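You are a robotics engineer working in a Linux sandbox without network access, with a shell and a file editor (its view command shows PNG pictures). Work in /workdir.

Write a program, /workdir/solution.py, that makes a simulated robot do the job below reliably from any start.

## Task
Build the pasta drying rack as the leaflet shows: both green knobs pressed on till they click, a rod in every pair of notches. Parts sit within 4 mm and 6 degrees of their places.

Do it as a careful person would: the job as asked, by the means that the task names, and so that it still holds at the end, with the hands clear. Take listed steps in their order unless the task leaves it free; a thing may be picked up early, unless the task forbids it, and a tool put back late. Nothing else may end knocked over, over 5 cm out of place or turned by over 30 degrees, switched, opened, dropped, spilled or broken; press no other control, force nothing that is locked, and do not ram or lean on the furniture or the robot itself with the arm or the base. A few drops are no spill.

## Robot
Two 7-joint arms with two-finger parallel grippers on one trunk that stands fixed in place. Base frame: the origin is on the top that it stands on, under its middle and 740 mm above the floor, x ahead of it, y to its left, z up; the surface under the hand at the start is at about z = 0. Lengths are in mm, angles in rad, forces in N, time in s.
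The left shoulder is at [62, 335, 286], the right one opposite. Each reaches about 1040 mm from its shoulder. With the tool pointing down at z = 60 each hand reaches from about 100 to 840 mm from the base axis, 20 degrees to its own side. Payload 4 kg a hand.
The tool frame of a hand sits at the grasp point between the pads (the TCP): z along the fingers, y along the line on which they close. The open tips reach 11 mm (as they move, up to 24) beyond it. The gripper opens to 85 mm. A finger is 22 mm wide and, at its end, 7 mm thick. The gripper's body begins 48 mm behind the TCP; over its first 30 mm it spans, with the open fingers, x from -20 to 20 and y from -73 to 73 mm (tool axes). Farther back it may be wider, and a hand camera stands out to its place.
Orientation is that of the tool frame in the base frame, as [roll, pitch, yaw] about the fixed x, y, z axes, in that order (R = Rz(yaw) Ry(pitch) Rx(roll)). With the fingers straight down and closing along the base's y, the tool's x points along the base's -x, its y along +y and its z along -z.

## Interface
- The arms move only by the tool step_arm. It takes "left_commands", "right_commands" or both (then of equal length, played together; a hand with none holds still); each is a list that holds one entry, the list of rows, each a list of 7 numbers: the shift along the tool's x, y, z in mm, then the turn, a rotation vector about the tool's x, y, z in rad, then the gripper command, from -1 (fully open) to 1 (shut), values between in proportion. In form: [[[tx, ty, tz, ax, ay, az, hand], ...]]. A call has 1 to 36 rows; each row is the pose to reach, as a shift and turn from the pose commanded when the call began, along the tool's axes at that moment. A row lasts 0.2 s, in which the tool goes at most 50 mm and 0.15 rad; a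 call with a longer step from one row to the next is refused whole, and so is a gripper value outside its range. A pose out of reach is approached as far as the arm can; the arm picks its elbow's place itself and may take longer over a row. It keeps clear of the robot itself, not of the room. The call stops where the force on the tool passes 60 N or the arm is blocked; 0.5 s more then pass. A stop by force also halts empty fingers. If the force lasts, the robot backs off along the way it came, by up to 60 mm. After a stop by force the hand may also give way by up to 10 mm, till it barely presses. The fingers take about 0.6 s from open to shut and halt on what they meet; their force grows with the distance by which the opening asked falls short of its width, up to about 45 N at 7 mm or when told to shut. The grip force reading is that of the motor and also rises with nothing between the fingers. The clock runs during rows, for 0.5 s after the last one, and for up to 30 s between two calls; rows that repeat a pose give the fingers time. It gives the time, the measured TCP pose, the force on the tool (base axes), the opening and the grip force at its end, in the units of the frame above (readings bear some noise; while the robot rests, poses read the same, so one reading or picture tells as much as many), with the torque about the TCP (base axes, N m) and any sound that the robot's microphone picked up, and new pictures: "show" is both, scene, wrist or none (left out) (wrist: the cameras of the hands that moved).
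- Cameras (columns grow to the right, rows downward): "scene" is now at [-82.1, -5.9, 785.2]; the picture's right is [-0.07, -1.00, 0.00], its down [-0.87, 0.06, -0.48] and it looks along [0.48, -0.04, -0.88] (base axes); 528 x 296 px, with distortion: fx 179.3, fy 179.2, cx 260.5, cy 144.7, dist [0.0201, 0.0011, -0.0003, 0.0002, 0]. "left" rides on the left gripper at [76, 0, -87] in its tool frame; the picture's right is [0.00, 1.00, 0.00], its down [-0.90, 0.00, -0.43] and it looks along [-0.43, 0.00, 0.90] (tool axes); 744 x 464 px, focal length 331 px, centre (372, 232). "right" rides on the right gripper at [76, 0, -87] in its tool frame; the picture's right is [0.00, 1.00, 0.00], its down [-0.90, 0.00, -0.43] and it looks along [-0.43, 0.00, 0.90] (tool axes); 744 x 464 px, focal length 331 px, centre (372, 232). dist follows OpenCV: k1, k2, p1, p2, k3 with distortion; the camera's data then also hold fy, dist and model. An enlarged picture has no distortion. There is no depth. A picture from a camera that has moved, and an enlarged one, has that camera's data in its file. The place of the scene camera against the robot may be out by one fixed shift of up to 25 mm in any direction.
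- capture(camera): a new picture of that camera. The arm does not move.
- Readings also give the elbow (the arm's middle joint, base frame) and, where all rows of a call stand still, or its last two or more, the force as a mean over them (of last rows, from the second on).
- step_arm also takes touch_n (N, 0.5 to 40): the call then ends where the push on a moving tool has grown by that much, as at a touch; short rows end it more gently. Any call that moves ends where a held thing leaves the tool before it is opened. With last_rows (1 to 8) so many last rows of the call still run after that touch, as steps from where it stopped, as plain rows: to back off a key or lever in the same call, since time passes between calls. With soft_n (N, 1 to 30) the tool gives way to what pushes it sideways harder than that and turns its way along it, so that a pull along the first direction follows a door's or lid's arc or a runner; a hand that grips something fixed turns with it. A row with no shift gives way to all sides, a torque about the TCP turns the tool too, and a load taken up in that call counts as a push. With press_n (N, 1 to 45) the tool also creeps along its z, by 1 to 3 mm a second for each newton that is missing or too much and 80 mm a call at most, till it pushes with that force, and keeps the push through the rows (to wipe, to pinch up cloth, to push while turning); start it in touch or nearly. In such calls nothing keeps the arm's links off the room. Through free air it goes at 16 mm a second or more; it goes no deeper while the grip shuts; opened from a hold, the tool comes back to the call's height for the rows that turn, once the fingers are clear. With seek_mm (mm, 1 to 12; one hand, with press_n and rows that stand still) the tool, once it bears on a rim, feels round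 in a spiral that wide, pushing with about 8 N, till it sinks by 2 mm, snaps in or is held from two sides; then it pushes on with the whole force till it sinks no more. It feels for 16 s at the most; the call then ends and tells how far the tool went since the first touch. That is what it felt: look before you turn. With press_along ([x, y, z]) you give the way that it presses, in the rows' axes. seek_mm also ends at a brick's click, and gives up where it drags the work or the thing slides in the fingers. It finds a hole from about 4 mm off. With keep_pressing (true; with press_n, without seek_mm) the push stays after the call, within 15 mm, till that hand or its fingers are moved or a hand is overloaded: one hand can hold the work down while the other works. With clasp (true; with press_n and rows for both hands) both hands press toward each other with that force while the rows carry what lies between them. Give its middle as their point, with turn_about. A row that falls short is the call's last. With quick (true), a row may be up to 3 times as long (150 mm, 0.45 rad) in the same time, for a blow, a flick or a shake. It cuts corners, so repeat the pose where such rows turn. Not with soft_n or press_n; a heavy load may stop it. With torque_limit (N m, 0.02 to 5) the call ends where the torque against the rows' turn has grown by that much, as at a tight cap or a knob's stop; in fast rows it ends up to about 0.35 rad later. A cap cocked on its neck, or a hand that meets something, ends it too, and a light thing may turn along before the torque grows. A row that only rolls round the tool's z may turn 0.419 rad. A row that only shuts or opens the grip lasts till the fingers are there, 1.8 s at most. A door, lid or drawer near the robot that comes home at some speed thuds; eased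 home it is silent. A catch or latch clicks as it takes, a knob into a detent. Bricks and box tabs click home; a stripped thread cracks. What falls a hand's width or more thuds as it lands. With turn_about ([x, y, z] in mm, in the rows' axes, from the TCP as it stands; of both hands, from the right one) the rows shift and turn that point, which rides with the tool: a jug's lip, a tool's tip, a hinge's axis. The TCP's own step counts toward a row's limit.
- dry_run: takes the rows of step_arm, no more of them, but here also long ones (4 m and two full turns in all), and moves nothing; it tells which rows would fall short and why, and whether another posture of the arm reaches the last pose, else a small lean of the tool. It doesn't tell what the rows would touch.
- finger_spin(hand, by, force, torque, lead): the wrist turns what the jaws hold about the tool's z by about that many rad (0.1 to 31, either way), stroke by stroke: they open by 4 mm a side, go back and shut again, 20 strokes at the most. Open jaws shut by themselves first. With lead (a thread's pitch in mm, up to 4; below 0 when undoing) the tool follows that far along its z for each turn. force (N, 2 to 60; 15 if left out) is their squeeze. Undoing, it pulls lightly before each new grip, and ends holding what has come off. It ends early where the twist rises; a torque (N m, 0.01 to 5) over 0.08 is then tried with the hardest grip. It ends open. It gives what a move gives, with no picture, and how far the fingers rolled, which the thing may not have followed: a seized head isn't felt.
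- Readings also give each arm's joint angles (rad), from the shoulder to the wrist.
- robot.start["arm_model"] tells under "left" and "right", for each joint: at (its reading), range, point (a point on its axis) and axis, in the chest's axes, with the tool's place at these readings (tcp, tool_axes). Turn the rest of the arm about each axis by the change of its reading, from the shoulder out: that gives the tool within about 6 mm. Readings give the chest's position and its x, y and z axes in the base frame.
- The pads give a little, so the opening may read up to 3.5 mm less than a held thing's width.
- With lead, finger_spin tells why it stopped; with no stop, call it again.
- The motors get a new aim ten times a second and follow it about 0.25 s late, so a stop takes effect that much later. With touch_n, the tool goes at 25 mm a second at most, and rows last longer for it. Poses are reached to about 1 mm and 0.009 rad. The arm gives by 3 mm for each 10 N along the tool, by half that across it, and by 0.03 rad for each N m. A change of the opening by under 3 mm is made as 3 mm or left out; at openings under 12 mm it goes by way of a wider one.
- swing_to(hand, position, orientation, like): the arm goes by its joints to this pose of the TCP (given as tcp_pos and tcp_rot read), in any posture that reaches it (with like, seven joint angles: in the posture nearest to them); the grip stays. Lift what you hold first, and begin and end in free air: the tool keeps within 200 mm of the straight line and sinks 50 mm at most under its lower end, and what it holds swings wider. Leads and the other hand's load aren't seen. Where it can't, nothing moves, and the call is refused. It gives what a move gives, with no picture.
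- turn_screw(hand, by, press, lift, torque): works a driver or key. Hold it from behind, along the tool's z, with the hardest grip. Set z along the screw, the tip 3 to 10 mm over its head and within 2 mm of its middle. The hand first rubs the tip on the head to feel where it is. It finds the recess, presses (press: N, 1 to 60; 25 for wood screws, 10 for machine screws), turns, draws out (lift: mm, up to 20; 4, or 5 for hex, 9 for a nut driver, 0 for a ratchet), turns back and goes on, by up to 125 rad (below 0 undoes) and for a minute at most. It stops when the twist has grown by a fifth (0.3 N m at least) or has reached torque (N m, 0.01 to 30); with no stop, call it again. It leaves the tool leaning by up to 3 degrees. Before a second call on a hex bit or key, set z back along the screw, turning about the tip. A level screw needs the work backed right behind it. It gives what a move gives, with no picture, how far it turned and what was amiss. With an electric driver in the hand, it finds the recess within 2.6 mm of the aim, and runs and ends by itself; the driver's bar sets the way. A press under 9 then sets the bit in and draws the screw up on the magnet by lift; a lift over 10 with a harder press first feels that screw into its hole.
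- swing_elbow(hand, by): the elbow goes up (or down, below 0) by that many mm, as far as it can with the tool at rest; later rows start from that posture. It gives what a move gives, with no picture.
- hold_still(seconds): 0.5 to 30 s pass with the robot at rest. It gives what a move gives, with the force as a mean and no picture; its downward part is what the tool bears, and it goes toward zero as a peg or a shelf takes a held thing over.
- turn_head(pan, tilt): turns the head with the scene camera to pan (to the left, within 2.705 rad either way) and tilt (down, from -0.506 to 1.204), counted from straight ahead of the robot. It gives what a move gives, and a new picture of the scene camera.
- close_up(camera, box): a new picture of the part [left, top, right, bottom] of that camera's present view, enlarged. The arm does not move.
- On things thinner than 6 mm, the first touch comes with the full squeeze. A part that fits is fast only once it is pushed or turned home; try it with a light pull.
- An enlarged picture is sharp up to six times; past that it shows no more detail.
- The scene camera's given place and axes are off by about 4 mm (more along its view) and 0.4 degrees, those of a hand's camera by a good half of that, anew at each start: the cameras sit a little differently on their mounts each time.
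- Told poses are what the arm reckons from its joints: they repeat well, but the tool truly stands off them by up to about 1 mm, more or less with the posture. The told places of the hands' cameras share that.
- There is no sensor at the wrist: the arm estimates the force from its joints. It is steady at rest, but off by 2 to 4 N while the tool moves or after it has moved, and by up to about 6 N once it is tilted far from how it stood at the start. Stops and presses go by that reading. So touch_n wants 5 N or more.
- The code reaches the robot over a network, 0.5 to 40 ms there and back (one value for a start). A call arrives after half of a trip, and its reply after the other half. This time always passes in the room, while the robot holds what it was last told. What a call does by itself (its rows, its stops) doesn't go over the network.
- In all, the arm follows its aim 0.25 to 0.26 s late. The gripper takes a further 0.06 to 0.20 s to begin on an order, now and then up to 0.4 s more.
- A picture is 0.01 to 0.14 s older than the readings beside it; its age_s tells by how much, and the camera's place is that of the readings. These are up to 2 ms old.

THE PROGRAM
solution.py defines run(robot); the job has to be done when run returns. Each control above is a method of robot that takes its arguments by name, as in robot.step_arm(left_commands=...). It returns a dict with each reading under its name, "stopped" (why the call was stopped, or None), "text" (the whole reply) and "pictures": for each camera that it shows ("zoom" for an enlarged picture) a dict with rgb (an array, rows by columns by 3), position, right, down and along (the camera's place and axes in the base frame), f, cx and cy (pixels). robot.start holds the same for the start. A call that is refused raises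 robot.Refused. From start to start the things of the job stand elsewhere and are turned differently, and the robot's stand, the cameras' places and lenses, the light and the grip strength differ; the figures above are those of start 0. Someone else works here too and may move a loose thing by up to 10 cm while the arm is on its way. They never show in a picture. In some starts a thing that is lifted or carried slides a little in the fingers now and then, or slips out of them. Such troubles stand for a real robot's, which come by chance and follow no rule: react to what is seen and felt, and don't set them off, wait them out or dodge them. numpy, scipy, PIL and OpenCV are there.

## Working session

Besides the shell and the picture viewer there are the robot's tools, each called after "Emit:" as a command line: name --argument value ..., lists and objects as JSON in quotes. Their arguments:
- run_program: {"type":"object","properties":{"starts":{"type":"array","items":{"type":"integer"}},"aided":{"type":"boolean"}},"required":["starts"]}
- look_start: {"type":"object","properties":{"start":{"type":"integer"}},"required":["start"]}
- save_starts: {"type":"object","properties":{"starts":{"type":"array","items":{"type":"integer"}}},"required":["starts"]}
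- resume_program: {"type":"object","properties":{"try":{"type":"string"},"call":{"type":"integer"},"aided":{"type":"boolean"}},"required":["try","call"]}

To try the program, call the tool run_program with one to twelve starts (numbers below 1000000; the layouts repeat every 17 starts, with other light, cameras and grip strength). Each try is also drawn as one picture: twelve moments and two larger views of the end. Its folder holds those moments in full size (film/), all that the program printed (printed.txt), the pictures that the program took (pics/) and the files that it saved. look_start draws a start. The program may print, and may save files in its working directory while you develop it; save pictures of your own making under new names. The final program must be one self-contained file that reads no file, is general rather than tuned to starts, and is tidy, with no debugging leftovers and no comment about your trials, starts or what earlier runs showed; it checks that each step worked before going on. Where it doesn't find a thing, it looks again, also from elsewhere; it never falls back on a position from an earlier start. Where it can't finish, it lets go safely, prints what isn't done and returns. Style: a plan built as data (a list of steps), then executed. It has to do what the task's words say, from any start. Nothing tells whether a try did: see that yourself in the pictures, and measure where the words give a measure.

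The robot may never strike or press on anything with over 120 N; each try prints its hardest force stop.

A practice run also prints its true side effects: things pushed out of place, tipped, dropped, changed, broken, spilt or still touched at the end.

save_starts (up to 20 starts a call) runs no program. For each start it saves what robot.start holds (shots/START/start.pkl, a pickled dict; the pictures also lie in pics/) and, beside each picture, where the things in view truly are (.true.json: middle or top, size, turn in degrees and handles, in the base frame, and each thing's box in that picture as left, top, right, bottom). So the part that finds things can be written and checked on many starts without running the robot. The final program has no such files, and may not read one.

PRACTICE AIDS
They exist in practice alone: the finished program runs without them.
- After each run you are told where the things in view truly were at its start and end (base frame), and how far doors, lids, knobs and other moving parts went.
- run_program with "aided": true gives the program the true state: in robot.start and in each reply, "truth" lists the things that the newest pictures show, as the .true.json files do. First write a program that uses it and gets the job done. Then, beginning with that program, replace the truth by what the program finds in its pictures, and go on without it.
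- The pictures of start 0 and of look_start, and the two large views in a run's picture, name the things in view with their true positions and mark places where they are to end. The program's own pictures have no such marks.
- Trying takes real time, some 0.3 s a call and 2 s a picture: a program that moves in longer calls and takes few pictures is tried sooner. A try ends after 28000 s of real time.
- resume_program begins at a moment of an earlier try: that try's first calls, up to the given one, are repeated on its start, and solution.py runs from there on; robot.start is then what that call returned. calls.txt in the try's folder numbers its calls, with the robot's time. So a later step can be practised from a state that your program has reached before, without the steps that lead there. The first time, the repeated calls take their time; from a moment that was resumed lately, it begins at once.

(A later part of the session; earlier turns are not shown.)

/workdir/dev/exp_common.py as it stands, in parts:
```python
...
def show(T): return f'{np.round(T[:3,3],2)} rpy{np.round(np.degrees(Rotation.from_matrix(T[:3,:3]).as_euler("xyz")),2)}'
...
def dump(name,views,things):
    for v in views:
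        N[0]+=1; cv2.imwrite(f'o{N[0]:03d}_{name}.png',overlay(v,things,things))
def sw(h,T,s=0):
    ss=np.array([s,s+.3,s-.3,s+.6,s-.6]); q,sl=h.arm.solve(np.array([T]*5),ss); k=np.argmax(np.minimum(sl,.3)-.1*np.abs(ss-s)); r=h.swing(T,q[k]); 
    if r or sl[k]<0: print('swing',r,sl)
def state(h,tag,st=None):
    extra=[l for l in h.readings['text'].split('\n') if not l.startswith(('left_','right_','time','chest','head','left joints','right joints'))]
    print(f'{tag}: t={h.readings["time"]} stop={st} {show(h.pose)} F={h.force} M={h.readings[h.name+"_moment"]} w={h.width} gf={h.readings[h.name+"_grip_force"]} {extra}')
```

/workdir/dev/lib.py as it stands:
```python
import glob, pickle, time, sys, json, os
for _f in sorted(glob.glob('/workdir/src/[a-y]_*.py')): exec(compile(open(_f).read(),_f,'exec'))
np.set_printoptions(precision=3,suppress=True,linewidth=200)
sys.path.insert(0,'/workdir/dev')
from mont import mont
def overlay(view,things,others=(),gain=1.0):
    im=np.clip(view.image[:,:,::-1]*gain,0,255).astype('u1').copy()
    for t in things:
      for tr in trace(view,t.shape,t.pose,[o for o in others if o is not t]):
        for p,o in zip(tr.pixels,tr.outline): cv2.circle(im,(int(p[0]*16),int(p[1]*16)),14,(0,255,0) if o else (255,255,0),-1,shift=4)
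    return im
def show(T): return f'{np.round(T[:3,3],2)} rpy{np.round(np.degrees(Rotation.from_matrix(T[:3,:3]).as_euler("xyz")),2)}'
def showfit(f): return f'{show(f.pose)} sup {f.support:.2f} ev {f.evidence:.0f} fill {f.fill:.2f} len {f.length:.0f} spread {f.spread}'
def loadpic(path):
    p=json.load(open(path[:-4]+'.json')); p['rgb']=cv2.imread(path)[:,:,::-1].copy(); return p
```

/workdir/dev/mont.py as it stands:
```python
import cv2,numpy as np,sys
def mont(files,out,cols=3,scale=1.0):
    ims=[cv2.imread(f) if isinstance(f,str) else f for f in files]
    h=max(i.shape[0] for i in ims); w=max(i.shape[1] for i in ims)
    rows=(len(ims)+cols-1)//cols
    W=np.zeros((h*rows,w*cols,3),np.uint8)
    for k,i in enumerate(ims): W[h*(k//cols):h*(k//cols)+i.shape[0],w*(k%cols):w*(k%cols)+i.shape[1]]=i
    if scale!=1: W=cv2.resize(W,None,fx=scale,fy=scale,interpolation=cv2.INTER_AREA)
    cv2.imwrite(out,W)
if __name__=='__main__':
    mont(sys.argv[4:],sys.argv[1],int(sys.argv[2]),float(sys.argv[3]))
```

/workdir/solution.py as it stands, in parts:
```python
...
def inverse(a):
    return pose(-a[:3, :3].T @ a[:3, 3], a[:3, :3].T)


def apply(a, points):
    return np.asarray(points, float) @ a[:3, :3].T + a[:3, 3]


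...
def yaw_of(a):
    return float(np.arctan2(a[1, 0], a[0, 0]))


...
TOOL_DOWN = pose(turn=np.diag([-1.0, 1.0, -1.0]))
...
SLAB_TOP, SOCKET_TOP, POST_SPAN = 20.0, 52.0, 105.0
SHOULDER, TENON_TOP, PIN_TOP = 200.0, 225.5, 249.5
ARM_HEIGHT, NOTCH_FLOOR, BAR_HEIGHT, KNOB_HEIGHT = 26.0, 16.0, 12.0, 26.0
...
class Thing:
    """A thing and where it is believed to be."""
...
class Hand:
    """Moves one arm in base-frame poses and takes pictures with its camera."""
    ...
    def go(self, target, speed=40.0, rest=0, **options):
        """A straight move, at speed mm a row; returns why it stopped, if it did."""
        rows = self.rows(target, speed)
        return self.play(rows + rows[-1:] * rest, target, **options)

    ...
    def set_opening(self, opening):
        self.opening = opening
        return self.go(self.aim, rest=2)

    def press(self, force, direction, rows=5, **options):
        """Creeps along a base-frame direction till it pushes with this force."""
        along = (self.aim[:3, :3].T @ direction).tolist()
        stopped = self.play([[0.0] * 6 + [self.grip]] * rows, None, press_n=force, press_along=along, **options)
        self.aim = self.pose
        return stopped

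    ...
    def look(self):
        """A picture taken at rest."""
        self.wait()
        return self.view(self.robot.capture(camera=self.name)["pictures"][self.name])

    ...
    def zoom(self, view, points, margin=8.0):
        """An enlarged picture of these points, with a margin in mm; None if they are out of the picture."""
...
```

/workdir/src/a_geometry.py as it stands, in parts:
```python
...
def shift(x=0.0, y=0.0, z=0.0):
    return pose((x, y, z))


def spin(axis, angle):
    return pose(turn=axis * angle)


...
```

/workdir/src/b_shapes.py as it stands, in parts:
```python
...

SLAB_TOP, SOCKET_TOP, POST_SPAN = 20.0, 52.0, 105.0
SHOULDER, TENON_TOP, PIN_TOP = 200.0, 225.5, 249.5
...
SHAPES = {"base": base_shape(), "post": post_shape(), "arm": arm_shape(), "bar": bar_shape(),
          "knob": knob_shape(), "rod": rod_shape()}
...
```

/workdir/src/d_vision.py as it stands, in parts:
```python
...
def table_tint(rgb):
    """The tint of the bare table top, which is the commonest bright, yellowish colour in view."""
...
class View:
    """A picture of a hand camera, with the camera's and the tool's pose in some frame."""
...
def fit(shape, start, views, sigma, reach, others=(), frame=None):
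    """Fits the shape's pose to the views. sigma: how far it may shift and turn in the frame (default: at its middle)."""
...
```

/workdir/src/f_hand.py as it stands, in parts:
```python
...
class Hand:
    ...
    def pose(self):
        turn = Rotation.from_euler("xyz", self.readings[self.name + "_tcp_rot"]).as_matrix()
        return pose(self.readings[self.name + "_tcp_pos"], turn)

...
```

View /workdir/pics/m.png

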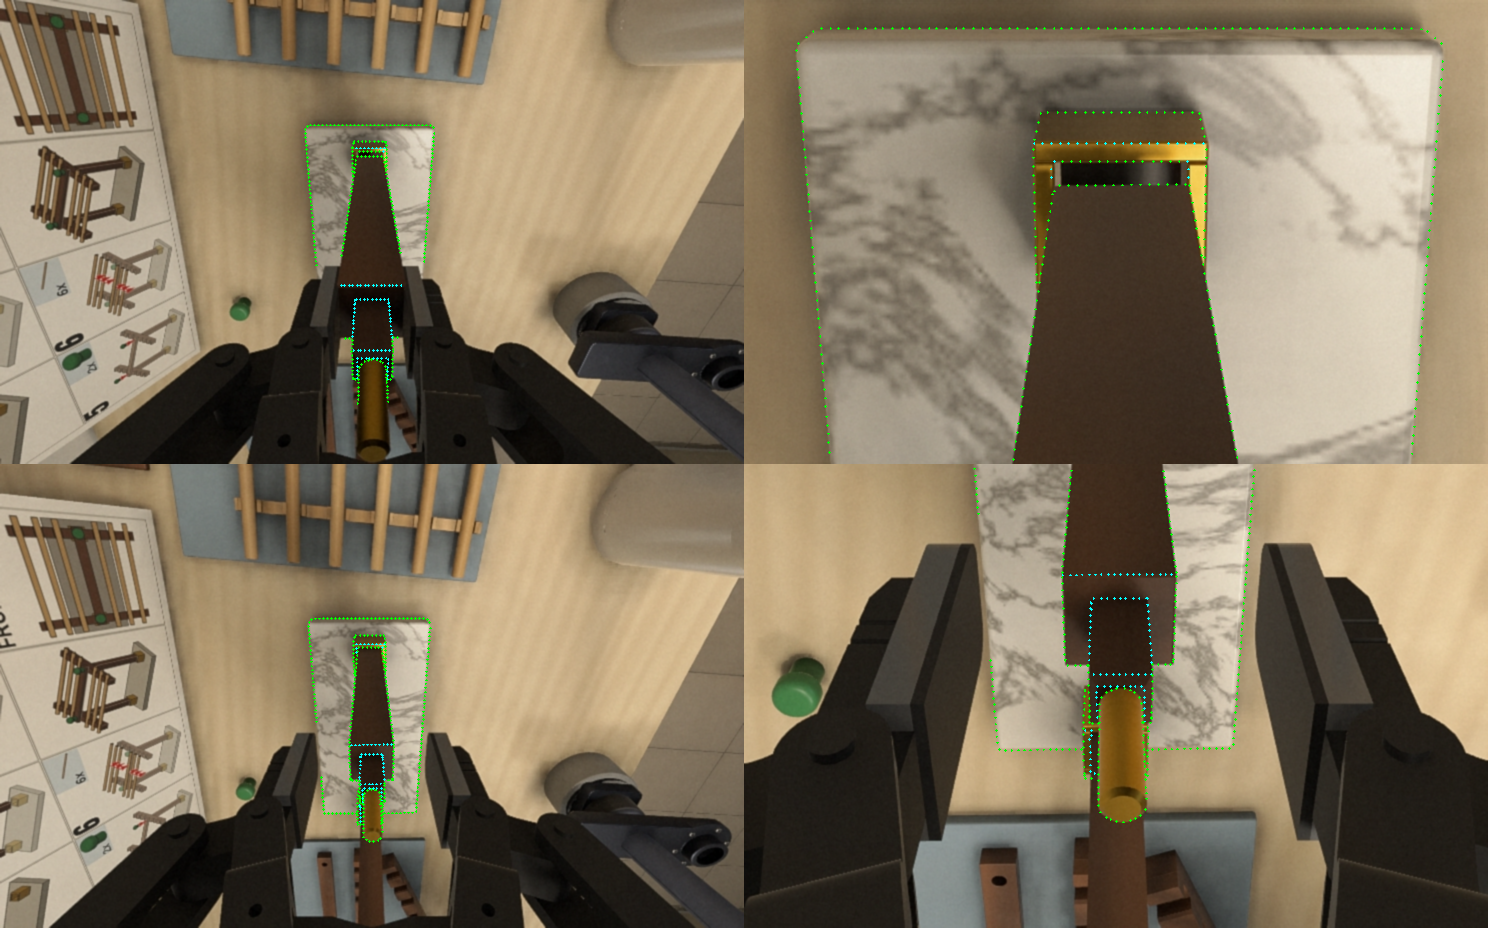

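```bash
cd /workdir; sed -i 's/^SLAB_TOP, SOCKET_TOP, POST_SPAN = 20.0/SLAB_TOP, SOCKET_TOP, POST_SPAN = 22.0/' src/b_shapes.py
ls runs/00[2345]_start0/pics | grep png | tr '\n' ' '
cat > dev/t1.py <<'E'
exec(open('/workdir/dev/lib.py').read())
import glob
base=shift(306.5,-72.3,0)@spin(Z,np.radians(-85.1))
for corr in [np.eye(4),pose((.5,-.43,-2.6),(.0013,0,.002))]:
  print('corr')
  for f in sorted(glob.glob('/workdir/runs/00[236]_start0/pics/*_left.png')):
    p=loadpic(f); tb=table_tint(p['rgb']); v=View(p,85 if '006' not in f else 24,tb,corr)
    r=fit(SHAPES['base'],base,[v],[3,3,3,.002,.002,.02],5)
    if r.length>150: print(f[-28:],np.round(v.camera[:3,3]),showfit(r))
E
python3 dev/t1.py
```

```text
000_left.png 000_right.png 000_scene.png 002_left.png 003_zoom.png 004_zoom.png 005_zoom.png 006_zoom.png 007_zoom.png 008_zoom.png 011_zoom.png 012_zoom.png 013_zoom.png 014_zoom.png 015_zoom.png 016_left.png 019_left.png 020_left.png 021_left.png 023_right.png 000_left.png 000_right.png 000_scene.png 005_left.png 006_zoom.png 007_zoom.png 010_left.png 011_zoom.png 012_zoom.png 016_left.png 017_zoom.png 018_zoom.png 021_left.png 025_left.png 026_zoom.png 030_left.png 031_zoom.png 034_left.png 035_zoom.png 039_left.png 040_zoom.png 045_left.png 046_zoom.png 047_zoom.png 052_left.png 053_zoom.png 058_left.png 059_zoom.png 060_zoom.png 061_zoom.png 062_zoom.png 067_left.png 068_zoom.png 069_zoom.png 070_zoom.png 071_zoom.png 077_left.png 080_left.png 083_left.png 087_left.png 090_left.png 094_left.png 097_left.png 000_left.png 000_right.png 000_scene.png 010_scene.png 011_scene.png 012_scene.png 013_scene.png 020_right.png 026_right.png 031_right.png 037_left.png 000_left.png 000_right.png 000_scene.png 006_left.png 007_zoom.png 018_left.png 019_zoom.png 025_left.png 026_zoom.png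 033_right.png 034_zoom.png 043_left.png 044_zoom.png 049_left.png 050_zoom.png 061_left.png 062_zoom.png 068_left.png 069_zoom.png 083_left.png 084_zoom.png corr
002_start0/pics/000_left.png [383.  21. 471.] [307.21 -74.05  -3.19] rpy[ -0.02  -0.01 -84.89] sup 0.88 ev 524 fill 0.80 len 556 spread [0.178 0.12  0.455 0.002 0.002 0.001]
002_start0/pics/016_left.png [225. -71. 288.] [308.17 -72.6   -2.01] rpy[ -0.05  -0.01 -85.04] sup 0.93 ev 1239 fill 0.66 len 1112 spread [0.101 0.066 0.143 0.001 0.001 0.001]
002_start0/pics/019_left.png [175. 276. 258.] [309.02 -73.45  -1.77] rpy[ -0.05  -0.01 -85.21] sup 0.74 ev 440 fill 0.48 len 513 spread [0.473 0.414 0.43  0.002 0.002 0.003]
002_start0/pics/020_left.png [254. 342. 446.] [308.47 -74.81  -3.26] rpy[  0.    -0.   -85.08] sup 0.87 ev 689 fill 0.77 len 764 spread [0.527 0.152 0.649 0.002 0.002 0.002]
002_start0/pics/021_left.png [167. 345. 293.] [308.26 -69.82   0.45] rpy[  0.     0.   -84.85] sup 0.92 ev 182 fill 0.35 len 214 spread [1.171 0.93  1.102 0.002 0.002 0.005]
003_start0/pics/000_left.png [383.  21. 471.] [307.21 -74.05  -3.19] rpy[ -0.02  -0.01 -84.89] sup 0.88 ev 524 fill 0.80 len 556 spread [0.178 0.12  0.455 0.002 0.002 0.001]
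003_start0/pics/005_left.png [251. -73. 304.] [307.54 -72.53  -2.48] rpy[ -0.    -0.05 -85.  ] sup 0.95 ev 1168 fill 0.66 len 1006 spread [0.102 0.064 0.168 0.002 0.002 0.001]
003_start0/pics/010_left.png [298.  49. 282.] [306.11 -73.69  -2.61] rpy[ -0.     0.02 -85.06] sup 0.94 ev 1104 fill 0.70 len 1063 spread [0.069 0.061 0.185 0.002 0.001 0.001]
003_start0/pics/016_left.png [334.  18. 290.] [305.61 -73.12  -2.43] rpy[  0.05   0.05 -84.99] sup 0.92 ev 1153 fill 0.62 len 1105 spread [0.079 0.063 0.163 0.002 0.001 0.001]
003_start0/pics/021_left.png [297.  49. 283.] [306.3  -73.92  -2.74] rpy[ -0.    -0.02 -85.01] sup 0.95 ev 1160 fill 0.74 len 1066 spread [0.065 0.061 0.182 0.001 0.001 0.001]
003_start0/pics/025_left.png [298.  33. 243.] [306.98 -73.09  -3.32] rpy[ -0.01  -0.06 -84.98] sup 0.97 ev 652 fill 0.68 len 583 spread [0.071 0.088 0.23  0.002 0.002 0.001]
003_start0/pics/030_left.png [184. 128. 170.] [308.76 -74.61  -0.89] rpy[ -0.14  -0.09 -85.09] sup 0.88 ev 741 fill 0.53 len 736 spread [0.182 0.137 0.16  0.001 0.001 0.001]
003_start0/pics/034_left.png [298.  38. 122.] [308.15 -72.62   1.04] rpy[  0.    -0.   -85.11] sup 0.99 ev 175 fill 0.86 len 178 spread [0.594 1.605 2.466 0.002 0.002 0.001]
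003_start0/pics/039_left.png [408.  37. 204.] [303.51 -73.62   0.59] rpy[ -0.    -0.   -85.06] sup 0.92 ev 210 fill 0.90 len 245 spread [0.547 0.69  2.861 0.002 0.002 0.001]
003_start0/pics/052_left.png [347. 310. 406.] [308.3  -74.37  -1.43] rpy[ -0.01  -0.01 -85.09] sup 0.95 ev 344 fill 0.56 len 304 spread [0.89  0.165 1.316 0.002 0.002 0.002]
003_start0/pics/058_left.png [289. 275. 290.] [308.   -73.65  -2.46] rpy[ -0.01  -0.01 -85.06] sup 0.74 ev 405 fill 0.71 len 548 spread [0.333 0.276 0.363 0.002 0.002 0.003]
003_start0/pics/067_left.png [145. 275. 247.] [309.34 -73.74  -1.8 ] rpy[ -0.06  -0.01 -85.28] sup 0.73 ev 440 fill 0.51 len 526 spread [0.567 0.495 0.483 0.002 0.002 0.003]
003_start0/pics/077_left.png [214.  50. 337.] [308.05 -73.09  -1.67] rpy[ -0.06  -0.08 -85.  ] sup 0.84 ev 1073 fill 0.83 len 1176 spread [0.107 0.1   0.251 0.002 0.002 0.001]
003_start0/pics/080_left.png [214.  50. 337.] [308.06 -72.96  -1.71] rpy[ -0.06  -0.07 -85.01] sup 0.85 ev 1093 fill 0.83 len 1180 spread [0.107 0.101 0.253 0.002 0.002 0.001]
003_start0/pics/083_left.png [214.  50. 337.] [308.05 -72.95  -1.64] rpy[ -0.06  -0.07 -85.01] sup 0.84 ev 1070 fill 0.83 len 1187 spread [0.107 0.101 0.253 0.002 0.002 0.001]
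003_start0/pics/087_left.png [214.  50. 337.] [308.05 -73.    -1.66] rpy[ -0.07  -0.08 -85.02] sup 0.86 ev 1077 fill 0.83 len 1187 spread [0.106 0.099 0.251 0.002 0.002 0.001]
003_start0/pics/090_left.png [214.  50. 336.] [308.06 -73.01  -1.74] rpy[ -0.07  -0.08 -85.02] sup 0.85 ev 1093 fill 0.84 len 1183 spread [0.108 0.101 0.253 0.002 0.002 0.001]
003_start0/pics/094_left.png [214.  50. 336.] [308.05 -72.99  -1.68] rpy[ -0.06  -0.08 -85.01] sup 0.86 ev 1114 fill 0.84 len 1183 spread [0.109 0.099 0.252 0.002 0.002 0.001]
003_start0/pics/097_left.png [214.  50. 336.] [308.04 -72.9   -1.65] rpy[ -0.07  -0.07 -84.99] sup 0.84 ev 1060 fill 0.83 len 1183 spread [0.108 0.099 0.25  0.002 0.002 0.001]
006_start0/pics/000_left.png [383.  21. 471.] [307.21 -74.05  -3.19] rpy[ -0.02  -0.01 -84.89] sup 0.88 ev 524 fill 0.80 len 556 spread [0.178 0.12  0.455 0.002 0.002 0.001]
006_start0/pics/012_left.png [304. -44. 362.] [307.55 -70.15  -3.49] rpy[  0.02  -0.03 -85.1 ] sup 0.80 ev 434 fill 0.56 len 650 spread [0.185 0.128 0.509 0.002 0.002 0.002]
006_start0/pics/023_left.png [306. -46. 311.] [307.14 -70.19  -2.83] rpy[  0.03  -0.06 -85.02] sup 0.82 ev 438 fill 0.52 len 637 spread [0.177 0.112 0.384 0.002 0.002 0.002]
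006_start0/pics/030_left.png [307. -76. 377.] [307.37 -70.24  -3.1 ] rpy[  0.02   0.01 -85.04] sup 0.79 ev 474 fill 0.55 len 708 spread [0.243 0.114 0.563 0.002 0.002 0.002]
006_start0/pics/042_left.png [ 321. -253.  362.] [306.98 -70.35  -3.55] rpy[  0.03  -0.01 -85.08] sup 0.68 ev 253 fill 0.33 len 801 spread [0.187 0.207 0.639 0.002 0.002 0.002]
006_start0/pics/057_left.png [ 326. -287.  368.] [306.92 -69.84  -3.45] rpy[  0.01   0.06 -84.95] sup 0.84 ev 540 fill 0.45 len 770 spread [0.249 0.15  0.549 0.002 0.002 0.002]
corr
002_start0/pics/000_left.png [382.  21. 474.] [304.92 -73.06  -1.14] rpy[ -0.02  -0.   -84.97] sup 0.84 ev 491 fill 0.80 len 560 spread [0.177 0.118 0.451 0.002 0.002 0.001]
002_start0/pics/016_left.png [223. -71. 290.] [306.31 -72.     0.04] rpy[ -0.07   0.   -85.16] sup 0.93 ev 1224 fill 0.65 len 1112 spread [0.101 0.066 0.142 0.001 0.001 0.001]
002_start0/pics/019_left.png [174. 276. 260.] [306.59 -73.09  -0.1 ] rpy[ -0.06   0.   -85.34] sup 0.75 ev 454 fill 0.48 len 517 spread [0.467 0.397 0.427 0.002 0.002 0.003]
002_start0/pics/020_left.png [252. 343. 448.] [305.67 -74.23  -1.66] rpy[  0.     0.   -85.18] sup 0.88 ev 716 fill 0.77 len 764 spread [0.524 0.15  0.647 0.002 0.002 0.002]
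002_start0/pics/021_left.png [165. 345. 294.] [305.68 -69.9    0.04] rpy[  0.01   0.01 -84.84] sup 0.92 ev 183 fill 0.35 len 214 spread [1.189 0.947 1.128 0.002 0.002 0.005]
003_start0/pics/000_left.png [382.  21. 474.] [304.92 -73.06  -1.14] rpy[ -0.02  -0.   -84.97] sup 0.84 ev 491 fill 0.80 len 560 spread [0.177 0.118 0.451 0.002 0.002 0.001]
003_start0/pics/005_left.png [250. -72. 307.] [306.22 -72.03  -0.11] rpy[ -0.01  -0.04 -85.12] sup 0.95 ev 1170 fill 0.66 len 1002 spread [0.101 0.064 0.166 0.002 0.002 0.001]
003_start0/pics/010_left.png [299.  51. 284.] [306.49 -71.82  -0.73] rpy[  0.01   0.05 -85.16] sup 0.95 ev 1130 fill 0.71 len 1064 spread [0.07  0.06  0.187 0.002 0.001 0.001]
003_start0/pics/016_left.png [335.  19. 293.] [306.77 -71.84  -0.26] rpy[  0.08   0.06 -85.09] sup 0.91 ev 1140 fill 0.62 len 1098 spread [0.079 0.063 0.165 0.002 0.001 0.001]
003_start0/pics/021_left.png [297.  51. 285.] [306.67 -72.05  -0.78] rpy[  0.01   0.   -85.11] sup 0.95 ev 1158 fill 0.75 len 1065 spread [0.066 0.061 0.182 0.001 0.001 0.001]
003_start0/pics/025_left.png [298.  34. 245.] [306.53 -72.24  -0.78] rpy[ -0.03  -0.04 -85.1 ] sup 0.98 ev 662 fill 0.68 len 583 spread [0.073 0.089 0.235 0.002 0.002 0.001]
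003_start0/pics/030_left.png [182. 130. 172.] [307.31 -73.36  -0.38] rpy[ -0.05  -0.05 -85.23] sup 0.91 ev 753 fill 0.52 len 738 spread [0.168 0.126 0.151 0.001 0.001 0.001]
003_start0/pics/034_left.png [296.  39. 123.] [306.44 -71.4    0.27] rpy[  0.     0.   -85.22] sup 0.98 ev 174 fill 0.86 len 179 spread [0.596 1.604 2.469 0.002 0.002 0.001]
003_start0/pics/039_left.png [407.  38. 206.] [305.52 -72.03   0.33] rpy[  0.     0.   -85.13] sup 0.99 ev 250 fill 0.05 len 254 spread [0.544 0.637 2.871 0.002 0.002 0.001]
003_start0/pics/052_left.png [345. 311. 408.] [305.56 -74.1   -0.79] rpy[  0.01  -0.01 -85.13] sup 0.92 ev 334 fill 0.57 len 302 spread [0.887 0.164 1.26  0.002 0.002 0.002]
003_start0/pics/058_left.png [289. 276. 293.] [306.53 -73.22   0.05] rpy[ -0.02  -0.   -85.17] sup 0.74 ev 405 fill 0.70 len 548 spread [0.332 0.274 0.362 0.002 0.002 0.003]
003_start0/pics/067_left.png [143. 275. 249.] [306.88 -73.63  -0.69] rpy[ -0.08   0.01 -85.38] sup 0.74 ev 455 fill 0.51 len 527 spread [0.536 0.475 0.463 0.002 0.002 0.003]
003_start0/pics/077_left.png [212.  50. 339.] [305.93 -72.51   0.14] rpy[ -0.08  -0.06 -85.11] sup 0.85 ev 1077 fill 0.85 len 1173 spread [0.106 0.099 0.25  0.002 0.002 0.001]
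003_start0/pics/080_left.png [212.  50. 339.] [305.95 -72.37   0.1 ] rpy[ -0.07  -0.06 -85.11] sup 0.86 ev 1110 fill 0.84 len 1173 spread [0.106 0.101 0.253 0.002 0.002 0.001]
003_start0/pics/083_left.png [212.  50. 339.] [305.93 -72.37   0.18] rpy[ -0.08  -0.06 -85.13] sup 0.83 ev 1051 fill 0.84 len 1172 spread [0.107 0.101 0.254 0.002 0.002 0.001]
003_start0/pics/087_left.png [212.  50. 339.] [305.92 -72.39   0.17] rpy[ -0.08  -0.06 -85.12] sup 0.86 ev 1085 fill 0.84 len 1172 spread [0.106 0.099 0.251 0.002 0.002 0.001]
003_start0/pics/090_left.png [212.  50. 339.] [305.93 -72.42   0.08] rpy[ -0.08  -0.06 -85.13] sup 0.86 ev 1098 fill 0.84 len 1172 spread [0.107 0.1   0.251 0.002 0.002 0.001]
003_start0/pics/094_left.png [212.  50. 339.] [305.91 -72.43   0.13] rpy[ -0.07  -0.07 -85.13] sup 0.85 ev 1097 fill 0.84 len 1176 spread [0.108 0.1   0.252 0.002 0.002 0.001]
003_start0/pics/097_left.png [212.  50. 339.] [305.92 -72.32   0.13] rpy[ -0.08  -0.07 -85.1 ] sup 0.86 ev 1088 fill 0.84 len 1180 spread [0.107 0.098 0.251 0.002 0.002 0.001]
006_start0/pics/000_left.png [382.  21. 474.] [304.92 -73.06  -1.14] rpy[ -0.02  -0.   -84.97] sup 0.84 ev 491 fill 0.80 len 560 spread [0.177 0.118 0.451 0.002 0.002 0.001]
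006_start0/pics/012_left.png [304. -45. 364.] [306.91 -72.14  -1.47] rpy[  0.02  -0.04 -85.18] sup 0.81 ev 434 fill 0.55 len 642 spread [0.186 0.133 0.515 0.002 0.002 0.002]
006_start0/pics/023_left.png [305. -48. 314.] [306.51 -72.13  -0.75] rpy[  0.03  -0.06 -85.13] sup 0.83 ev 434 fill 0.52 len 633 spread [0.173 0.113 0.381 0.002 0.002 0.002]
006_start0/pics/030_left.png [307. -78. 379.] [306.75 -72.22  -1.23] rpy[  0.02   0.01 -85.14] sup 0.78 ev 465 fill 0.56 len 708 spread [0.243 0.113 0.562 0.002 0.002 0.002]
006_start0/pics/042_left.png [ 321. -255.  364.] [306.66 -72.28  -1.67] rpy[  0.03  -0.02 -85.16] sup 0.68 ev 271 fill 0.34 len 815 spread [0.187 0.192 0.635 0.002 0.002 0.002]
006_start0/pics/057_left.png [ 326. -288.  370.] [306.68 -71.75  -1.76] rpy[  0.     0.04 -85.06] sup 0.86 ev 570 fill 0.46 len 771 spread [0.246 0.15  0.54  0.002 0.002 0.002]
```

```bash
cd /workdir; cat > dev/exp2.py <<'E'
def rel(a,b): return show(inverse(a)@b)
def run(robot):
    print(list(robot.start.keys()))
    try: rd=dict(pickle.load(open('/workdir/shots/0/start.pkl','rb')))
    except Exception as e:
        print('no file',e); rd=dict(robot.start)
    r=robot.hold_still(seconds=.5); rd.update({k:v for k,v in r.items() if k!='pictures'})
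    L=Hand(robot,'left',rd); R=Hand(robot,'right',rd); h=L
    L.correction=pose((.5,-.43,-2.6),(.0013,0,.002))
    base=Thing('base',shift(306.6,-72.2,0)@spin(Z,np.radians(-85.1)))
    posts=[Thing('post',base.pose@shift(sx,0,SLAB_TOP)) for sx in (-105,105)]
    h.go(shift(0,0,40)@h.aim)
    placed=[base]+posts
    for k,(x,y,yaw) in enumerate([(290,276,95),(204,275,-64+180)]):
        arm=Thing('arm',shift(x,y,8)@spin(Z,np.radians(yaw)))
        G=shift(0,0,28)@TOOL_DOWN
        h.opening=40
        T=shift(0,0,330)@arm.pose@G
        h.go(pose(T[:3,3],h.aim[:3,:3]))
        sw(h,shift(0,0,110)@arm.pose@G)
        v=h.look(); f=fit(arm.shape,arm.pose,[v],[3,3,.7,.003,.003,.03],5); arm.pose=f.pose; print('arm',showfit(f)); dump('arm',[v],[arm])
        st=h.go(arm.pose@G,speed=25); state(h,'down',st)
        h.set_opening(0); state(h,'closed')
        grip=inverse(h.pose)@arm.pose
        st=h.go(shift(0,0,40)@h.aim,speed=15); state(h,'lifted',st)
        post=posts[1-k]
        goal=post.pose@shift(0,0,SHOULDER)@spin(Z,np.pi/2)
        print('yaws',yaw_of(goal),yaw_of(arm.pose))
        h.go(shift(0,0,250)@h.aim)
        side=shift(0,0,49.5+12)@goal@shift(0,32,0)@inverse(grip)
        sw(h,shift(0,0,20)@side); h.go(side)
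        v=h.look(); arm.pose=v.tool@grip
        z=h.zoom(v,apply(post.pose,[[0,0,190],[0,0,250]]),35)
        f=fit(arm.shape,arm.pose,[v,z],[3,.7,2,.006,.03,.01],4,frame=v.tool); print('grip was',show(grip)); grip=inverse(v.tool)@f.pose; arm.pose=f.pose; print('held',showfit(f),'grip',show(grip))
        f=fit(post.shape,post.pose,[v,z],[.7,.7,.7,.02,.02,.04],4,[arm,base],frame=post.pose); post.pose=f.pose; print('post',showfit(f),'top',apply(post.pose,[0,0,225]))
        dump('side',[v,z],[arm,post,base])
        goal=pose(apply(post.pose,[0,0,SHOULDER]),goal[:3,:3])
        h.go(shift(0,0,49.5+4)@goal@inverse(grip),rest=1); print('   rel',rel(goal,h.pose@grip))
        v=h.look(); arm.pose=v.tool@grip; z=h.zoom(v,apply(arm.pose,[[0,0,0],[0,0,26]]),25); dump('over',[z],[arm,post])
        state(h,'before')
        st=h.go(h.aim@shift(0,0,60),touch_n=10); state(h,'insert',st); print('   rel',rel(goal,h.pose@grip))
        for F in [10,20]:
            st=h.press(F,-Z,rows=6); state(h,f'press{F}',st); print('   rel',rel(goal,h.pose@grip))
        h.set_opening(40); state(h,'opened'); h.go(shift(0,0,70)@h.aim)
        v=h.look(); f=fit(arm.shape,goal,[v],[3,3,3,.02,.02,.04],5,placed); arm.pose=f.pose; print('placed',showfit(f),'rel',rel(goal,f.pose)); placed.append(arm); dump('placed',[v],placed)
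E
cat src/[a-f]_*.py dev/exp_common.py dev/exp2.py > solution.py
```

```text
(no output)
```

Emit:
resume_program --try "006_start0" --call 48

```text
start 0: the program crashed; ended at 107 s after 28 calls; force stops 0; side effects: none; picture: runs/007_start0/film.png
truly, at the start (base frame, mm): marble rack base middle [307.0, -72.0, 26.0], turned -85.0 degrees; rack post middle [436.0, 384.0, 133.0], turned -85.0 degrees; notched arm middle [204.0, 275.0, 21.0], turned -154.0 degrees; rack post middle [443.0, 310.0, 133.0], turned -85.0 degrees; notched arm middle [290.0, 276.0, 21.0], turned 5.0 degrees; tie bar middle [347.0, 281.0, 14.0], turned -85.0 degrees; drying rod middle [235.0, -394.0, 26.0], turned 180.0 degrees; drying rod middle [275.0, -394.0, 26.0], turned 180.0 degrees; drying rod middle [315.0, -394.0, 26.0], turned 180.0 degrees; drying rod middle [355.0, -394.0, 26.0], turned 180.0 degrees; drying rod middle [395.0, -394.0, 26.0], turned 180.0 degrees; drying rod middle [435.0, -394.0, 26.0], turned 180.0 degrees; green knob middle [467.0, 38.0, 13.0], turned 34.0 degrees; green knob middle [498.0, 186.0, 21.0], turned 74.0 degrees; drying rack leaflet middle [631.0, -83.0, 133.0], turned -90.0 degrees; rod board middle [359.0, -394.0, 13.0], turned -90.0 degrees
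truly, at the end (base frame, mm): marble rack base middle [307.0, -72.0, 26.0], turned -85.0 degrees; rack post middle [316.0, -177.0, 147.0], turned -85.0 degrees; notched arm middle [204.0, 275.0, 21.0], turned -154.0 degrees; rack post middle [298.0, 33.0, 147.0], turned -85.0 degrees; notched arm middle [315.0, -177.0, 235.0], turned -84.0 degrees; tie bar middle [347.0, 281.0, 14.0], turned -85.0 degrees; drying rod middle [235.0, -394.0, 26.0], turned 180.0 degrees; drying rod middle [275.0, -394.0, 26.0], turned 180.0 degrees; drying rod middle [315.0, -394.0, 26.0], turned 180.0 degrees; drying rod middle [355.0, -394.0, 26.0], turned 180.0 degrees; drying rod middle [395.0, -394.0, 26.0], turned 180.0 degrees; drying rod middle [435.0, -394.0, 26.0], turned 180.0 degrees; green knob middle [467.0, 38.0, 13.0], turned 34.0 degrees; green knob middle [498.0, 186.0, 21.0], turned 74.0 degrees; post board middle [340.0, 280.0, 13.0], turned -85.0 degrees; rod board middle [359.0, -394.0, 13.0], turned -90.0 degrees
 (left hand): the force on the tool changed by as much as was asked; the commanded pose now lies on the row's line, as far along as the tool got [ 315.3 -177.2  250.8] rpy[ 179.98    0.   -174.92] F=[1.4 2.  1.7] M=[-0.28, -0.06, 0.03] w=22.1 gf=44.5 ["stopped in row 2 (left hand): the force on the tool changed by as much as was asked; the commanded pose now lies on the row's line, as far along as the tool got"]
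   rel [-0.04 -0.49  0.7 ] rpy[-0.07  0.05  0.06]
press10: t=97.4 stop=None [ 315.7 -177.1  250.7] rpy[-179.79    0.   -174.87] F=[0.5 2.8 9.7] M=[-0.12, 0.09, -0.04] w=22.1 gf=44.4 []
   rel [ 0.37 -0.54  0.59] rpy[-0.29  0.05  0.12]
press20: t=99.1 stop=None [ 315.4 -178.1  250.7] rpy[-179.51    0.11 -174.92] F=[ 1.3  3.8 19.1] M=[0.16, 0.35, 0.01] w=22.1 gf=45.2 []
   rel [ 0.04 -1.65  0.59] rpy[-0.58 -0.06  0.06]
opened: t=101.0 stop=None [ 315.5 -178.1  250.9] rpy[-179.62    0.11 -174.92] F=[1.9 2.5 0.9] M=[-0.21, 0.16, -0.18] w=40.0 gf=0.0 []
placed [ 315.51 -176.98  222.63] rpy[-0.21  0.05  5.72] sup 1.00 ev 742 fill 0.88 len 415 spread [0.083 0.077 0.234 0.007 0.003 0.001] rel [-0.04 -0.52  0.84] rpy[-0.21  0.05  0.82]
Traceback (most recent call last):
  File "solution.py", line 776, in run
    sw(h,shift(0,0,110)@arm.pose@G)
    ~~^^^^^^^^^^^^^^^^^^^^^^^^^^^^^
  File "solution.py", line 752, in sw
    ss=np.array([s,s+.3,s-.3,s+.6,s-.6]); q,sl=h.arm.solve(np.array([T]*5),ss); k=np.argmax(np.minimum(sl,.3)-.1*np.abs(ss-s)); r=h.swing(T,q[k]);
                                                                                                                                  ~~~~~~~^^^^^^^^
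  File "solution.py", line 695, in swing
    return self.note(self.robot.swing_to(hand=self.name, position=target[:3, 3].tolist(),
                     ~~~~~~~~~~~~~~~~~~~^^^^^^^^^^^^^^^^^^^^^^^^^^^^^^^^^^^^^^^^^^^^^^^^^
Refused: it found no way there; nothing moved
```

```bash
cd /workdir; cut -c1-330 runs/007_start0/printed.txt | head -24; cat runs/007_start0/calls.txt | tail -30 | tr '\n' ';'; python3 dev/mont.py pics/m.png 2 1 runs/007_start0/o00[1-5]*.png
```

```text
['stopped', 'text', 'time', 'left_tcp_pos', 'left_tcp_rot', 'left_force', 'left_moment', 'left_width', 'left_grip_force', 'left_joint angles', 'left_elbow', 'right_tcp_pos', 'right_tcp_rot', 'right_force', 'right_moment', 'right_width', 'right_grip_force', 'right_joint angles', 'right_elbow', 'chest position', 'chest axes', 'hea
arm [290.   275.47   8.53] rpy[-0.    0.08 95.13] sup 0.99 ev 909 fill 0.93 len 493 spread [0.09  0.056 0.263 0.003 0.002 0.001]
down: t=76.0 stop=None [289.9 275.7  36.4] rpy[179.97   0.   -84.8 ] F=[1.3 1.2 1. ] M=[-0.22, 0.19, 0.04] w=40.0 gf=0.2 []
closed: t=77.5 stop=None [290.  275.6  36.6] rpy[-179.91    0.    -84.8 ] F=[1.1 1.6 1.4] M=[-0.45, -0.01, 0.08] w=22.1 gf=45.1 []
lifted: t=78.7 stop=None [289.8 275.1  77.1] rpy[-179.91    0.    -84.91] F=[ 0.7  2.3 -2. ] M=[-0.26, 0.21, -0.07] w=22.1 gf=44.5 []
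yaws 0.08552113334772217 1.6603774376884841
grip was [ 0.13  0.05 28.07] rpy[-179.91   -0.08 -179.93]
held [ 313.29 -144.77  283.89] rpy[-0.09  0.05  5.1 ] sup 0.99 ev 631 fill 0.93 len 300 spread [0.034 0.029 0.079 0.003 0.002 0.001] grip [-0.23  0.21 28.31] rpy[ 179.91   -0.05 -179.89]
post [ 315.06 -176.93   21.79] rpy[ -0.14  -0.12 -85.01] sup 1.00 ev 425 fill 0.86 len 291 spread [0.242 0.37  0.4   0.002 0.001 0.006] top [ 315.56  -176.402  246.792]
   rel [ 0.19 -0.21 52.7 ] rpy[-0.07  0.05  0.06]
before: t=92.4 stop=None [ 315.4 -176.7  303. ] rpy[ 179.98    0.   -174.92] F=[-0.4  1.7 -1. ] M=[0.02, -0.06, -0.18] w=22.1 gf=45.3 []
insert: t=95.7 stop=stopped in row 2 (left hand): the force on the tool changed by as much as was asked; the commanded pose now lies on the row's line, as far along as the tool got [ 315.3 -177.2  250.8] rpy[ 179.98    0.   -174.92] F=[1.4 2.  1.7] M=[-0.28, -0.06, 0.03] w=22.1 gf=44.5 ["stopped in row 2 (left hand): the force o
   rel [-0.04 -0.49  0.7 ] rpy[-0.07  0.05  0.06]
press10: t=97.4 stop=None [ 315.7 -177.1  250.7] rpy[-179.79    0.   -174.87] F=[0.5 2.8 9.7] M=[-0.12, 0.09, -0.04] w=22.1 gf=44.4 []
   rel [ 0.37 -0.54  0.59] rpy[-0.29  0.05  0.12]
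press20: t=99.1 stop=None [ 315.4 -178.1  250.7] rpy[-179.51    0.11 -174.92] F=[ 1.3  3.8 19.1] M=[0.16, 0.35, 0.01] w=22.1 gf=45.2 []
   rel [ 0.04 -1.65  0.59] rpy[-0.58 -0.06  0.06]
opened: t=101.0 stop=None [ 315.5 -178.1  250.9] rpy[-179.62    0.11 -174.92] F=[1.9 2.5 0.9] M=[-0.21, 0.16, -0.18] w=40.0 gf=0.0 []
placed [ 315.51 -176.98  222.63] rpy[-0.21  0.05  5.72] sup 1.00 ev 742 fill 0.88 len 415 spread [0.083 0.077 0.234 0.007 0.003 0.001] rel [-0.04 -0.52  0.84] rpy[-0.21  0.05  0.82]
Traceback (most recent call last):
46 63.9 s hold_still;47 63.9 s capture;48 64.0 s close_up;49 65.0 s hold_still;50 65.9 s step_arm;51 69.2 s step_arm;52 73.4 s swing_to;53 74.4 s hold_still;54 74.4 s capture;55 76.0 s step_arm;56 77.5 s step_arm;57 78.7 s step_arm;58 81.0 s step_arm;59 88.4 s swing_to;60 89.2 s step_arm;61 90.2 s hold_still;62 90.2 s capture;63 90.2 s close_up;64 91.4 s step_arm;65 92.4 s hold_still;66 92.4 s capture;67 92.4 s close_up;68 95.7 s step_arm;69 97.4 s step_arm;70 99.1 s step_arm;71 101.0 s step_arm;72 101.9 s step_arm;73 102.9 s hold_still;74 103.0 s capture;75 106.7 s step_arm;
```

View /workdir/pics/m.png

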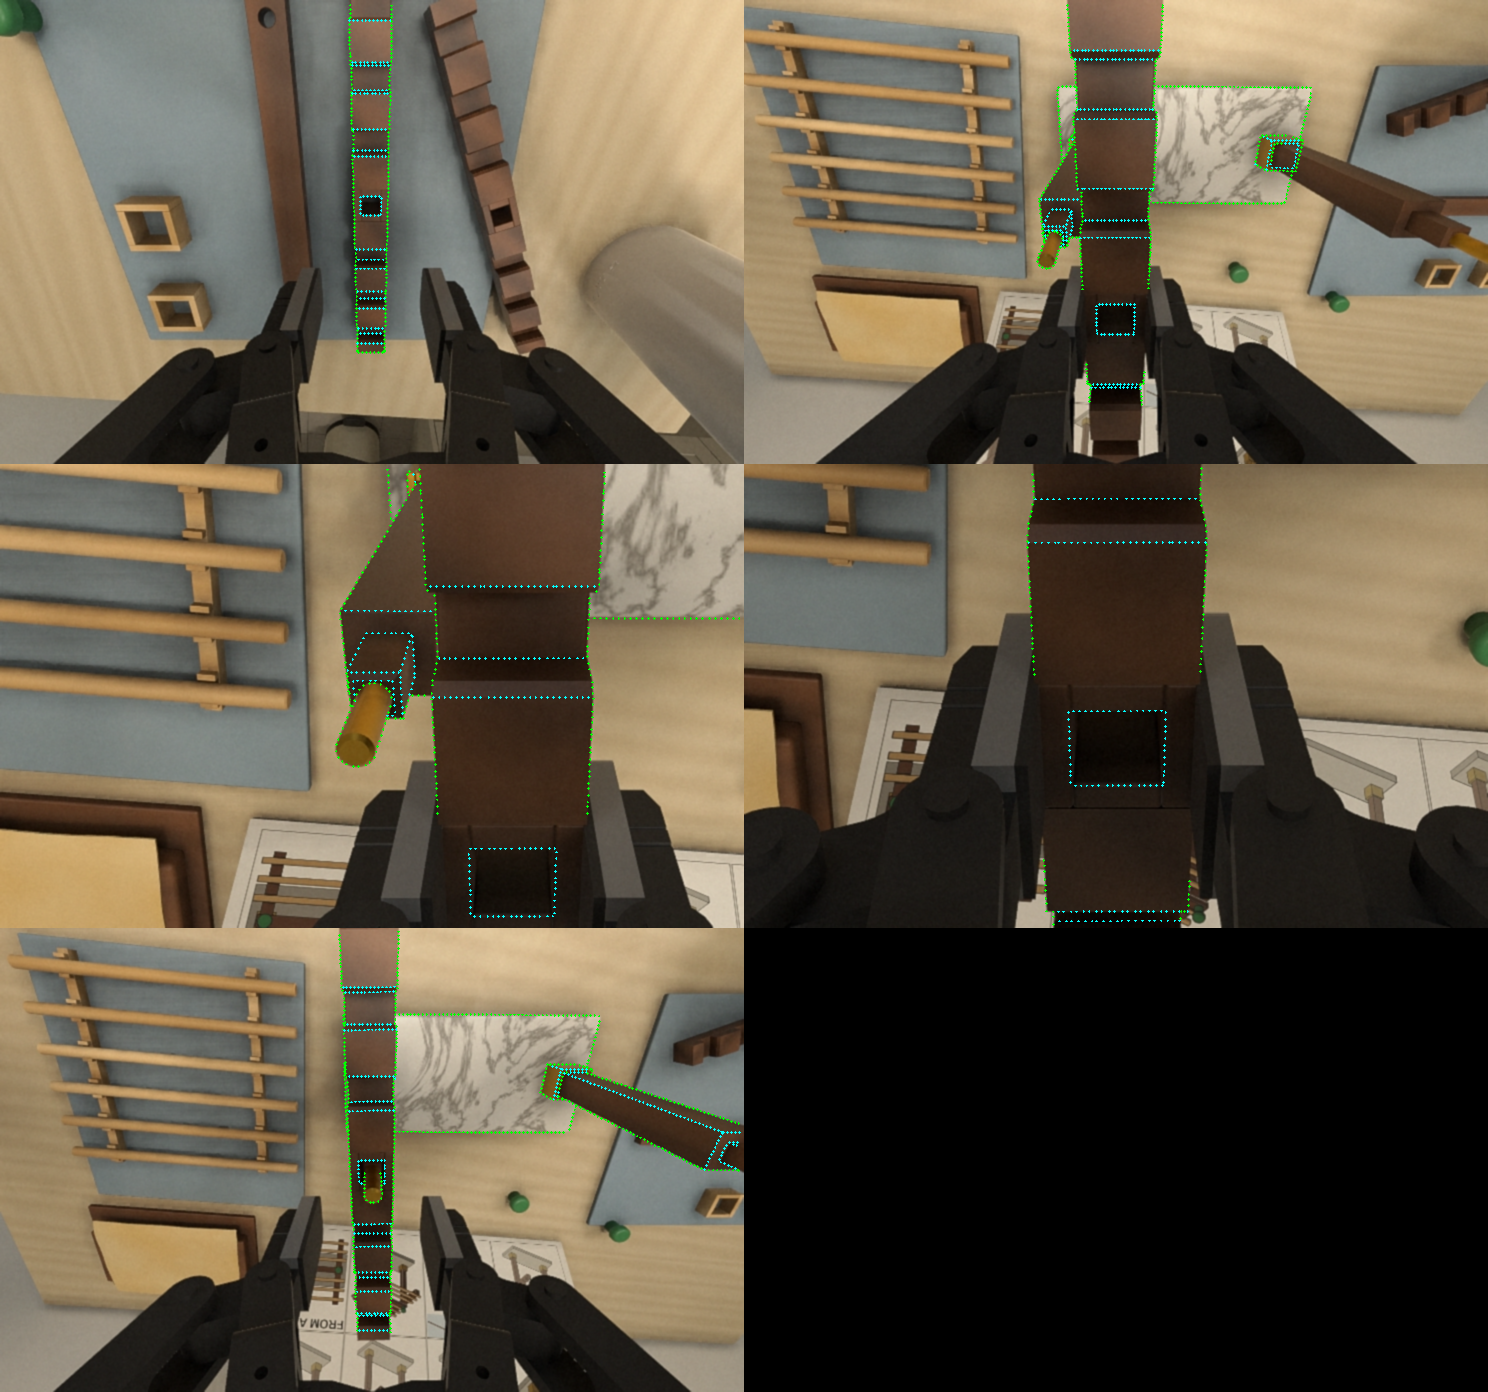

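```bash
cd /workdir; cat >> dev/exp_common.py <<'E'
def rel(a,b): return show(inverse(a)@b)
def setup(robot):
    rd=dict(robot.start)
    if 'arm_model' not in rd or 'left' not in rd.get('pictures',{}):
        rd=dict(pickle.load(open('/workdir/shots/0/start.pkl','rb')))
    r=robot.hold_still(seconds=.5); rd.update({k:v for k,v in r.items() if k!='pictures'})
    L=Hand(robot,'left',rd); R=Hand(robot,'right',rd)
    L.correction=pose((.5,-.43,-2.6),(.0013,0,.002))
    return L,R
E
cat > dev/exp3.py <<'E'
def run(robot):
    print(list(robot.start.keys()), list(robot.start.get('pictures',{})))
    L,R=setup(robot); h=R
    base=Thing('base',shift(306.6,-72.2,0)@spin(Z,np.radians(-85.1)))
    posts=[Thing('post',base.pose@shift(sx,0,SLAB_TOP)) for sx in (-105,105)]
    arms=[None,Thing('arm',posts[1].pose@shift(0,0,SHOULDER)@spin(Z,np.pi/2))]
    L.go(shift(0,0,70)@L.aim)
    sw(L,shift(200,680,380)@spin(Z,1.0)@TOOL_DOWN)
    placed=[base]+posts+arms[1:]
    for k,(x,y,yaw) in enumerate([(204,275,-64+180)]):
        arm=Thing('arm',shift(x,y,8)@spin(Z,np.radians(yaw)))
        G=shift(0,0,28)@TOOL_DOWN
        h.opening=40
        sw(h,shift(300,-200,400)@spin(Z,.5)@TOOL_DOWN)
        T=shift(20,-60,300)@arm.pose@G
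        h.go(T)
        h.go(shift(0,0,110)@arm.pose@G)
        v=h.look(); f=fit(arm.shape,arm.pose,[v],[3,3,.7,.003,.003,.03],5); arm.pose=f.pose; print('arm',showfit(f)); dump('arm',[v],[arm])
        st=h.go(arm.pose@G,speed=25); state(h,'down',st)
        h.set_opening(0); state(h,'closed')
        grip=inverse(h.pose)@arm.pose
        st=h.go(shift(0,0,40)@h.aim,speed=15); state(h,'lifted',st)
        post=posts[0]
        goal=post.pose@shift(0,0,SHOULDER)@spin(Z,np.pi/2)
        h.go(shift(10,-30,280)@h.aim)
        side=shift(0,0,49.5+12)@goal@shift(0,32,0)@inverse(grip)
        h.go(shift(0,0,20)@side); h.go(side)
        v=h.look(); arm.pose=v.tool@grip
        z=h.zoom(v,apply(post.pose,[[0,0,190],[0,0,250]]),35)
        f=fit(arm.shape,arm.pose,[v,z],[3,.7,2,.006,.03,.01],4,frame=v.tool); print('grip was',show(grip)); grip=inverse(v.tool)@f.pose; arm.pose=f.pose; print('held',showfit(f),'grip',show(grip))
        f=fit(post.shape,post.pose,[v,z],[.7,.7,.7,.02,.02,.04],4,[arm,base],frame=post.pose); post.pose=f.pose; print('post',showfit(f),'top',apply(post.pose,[0,0,225]))
        dump('side',[v,z],[arm,post,base])
        goal=pose(apply(post.pose,[0,0,SHOULDER]),goal[:3,:3])
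        h.go(shift(0,0,49.5+4)@goal@inverse(grip),rest=1); print('   rel',rel(goal,h.pose@grip))
        state(h,'before')
        st=h.go(h.aim@shift(0,0,60),touch_n=10); state(h,'insert',st); print('   rel',rel(goal,h.pose@grip))
        h.set_opening(40); state(h,'opened'); h.go(shift(0,0,70)@h.aim)
        v=h.look(); f=fit(arm.shape,goal,[v],[3,3,3,.02,.02,.04],5,placed); arm.pose=f.pose; print('placed',showfit(f),'rel',rel(goal,f.pose)); placed.append(arm); arms[0]=arm; dump('placed',[v],placed)
    h.go(shift(0,0,50)@h.aim); h.go(shift(250,-480,400)@TOOL_DOWN)
    h=L
    bar=Thing('bar',shift(347,281,8)@spin(Z,np.radians(-85)))
    G=shift(-30,0,26)@TOOL_DOWN
    h.opening=36
    sw(h,shift(20,0,200)@bar.pose@G); h.go(shift(0,0,110)@bar.pose@G)
    v=h.look(); f=fit(bar.shape,bar.pose,[v],[3,3,.5,.003,.003,.03],5); bar.pose=f.pose; print('bar',showfit(f)); dump('bar',[v],[bar])
    st=h.go(bar.pose@G,speed=25); state(h,'down',st)
    h.set_opening(0); state(h,'closed')
    grip=inverse(h.pose)@bar.pose
    st=h.go(shift(0,0,40)@h.aim,speed=15); state(h,'lifted',st)
    h.go(shift(30,0,260)@h.aim)
    goal=base.pose@shift(0,0,SLAB_TOP+SHOULDER+ARM_HEIGHT)
    side=shift(0,0,23.5+12)@goal@shift(0,28,0)@inverse(grip)
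    h.go(shift(0,0,20)@side); h.go(side)
    v=h.look(); bar.pose=v.tool@grip
    z=h.zoom(v,apply(posts[0].pose,[[0,0,210],[0,0,250]]),35)
    vs=[v]+([z] if z else [])
    f=fit(bar.shape,bar.pose,vs,[3,.7,2,.006,.03,.01],4,frame=v.tool); print('grip was',show(grip)); grip=inverse(v.tool)@f.pose; bar.pose=f.pose; print('held',showfit(f),'grip',show(grip))
    for post in posts:
        f=fit(post.shape,post.pose,vs,[.7,.7,.7,.02,.02,.04],4,[bar,base]+arms,frame=post.pose); print('post',showfit(f),'top',apply(f.pose,[0,0,249]))
    dump('side',vs,[bar]+placed)
    h.go(shift(0,0,23.5+4)@goal@inverse(grip),rest=1); print('   rel',rel(goal,h.pose@grip))
    v=h.look(); bar.pose=v.tool@grip; dump('over',[v],[bar]+placed)
    st=h.go(h.aim@shift(0,0,35),touch_n=8); state(h,'insert',st); print('   rel',rel(goal,h.pose@grip))
    v=h.look(); bar.pose=v.tool@grip; dump('in',[v],[bar]+placed)
E
cat src/[a-f]_*.py dev/exp_common.py dev/exp3.py > solution.py
```

```text
(no output)
```

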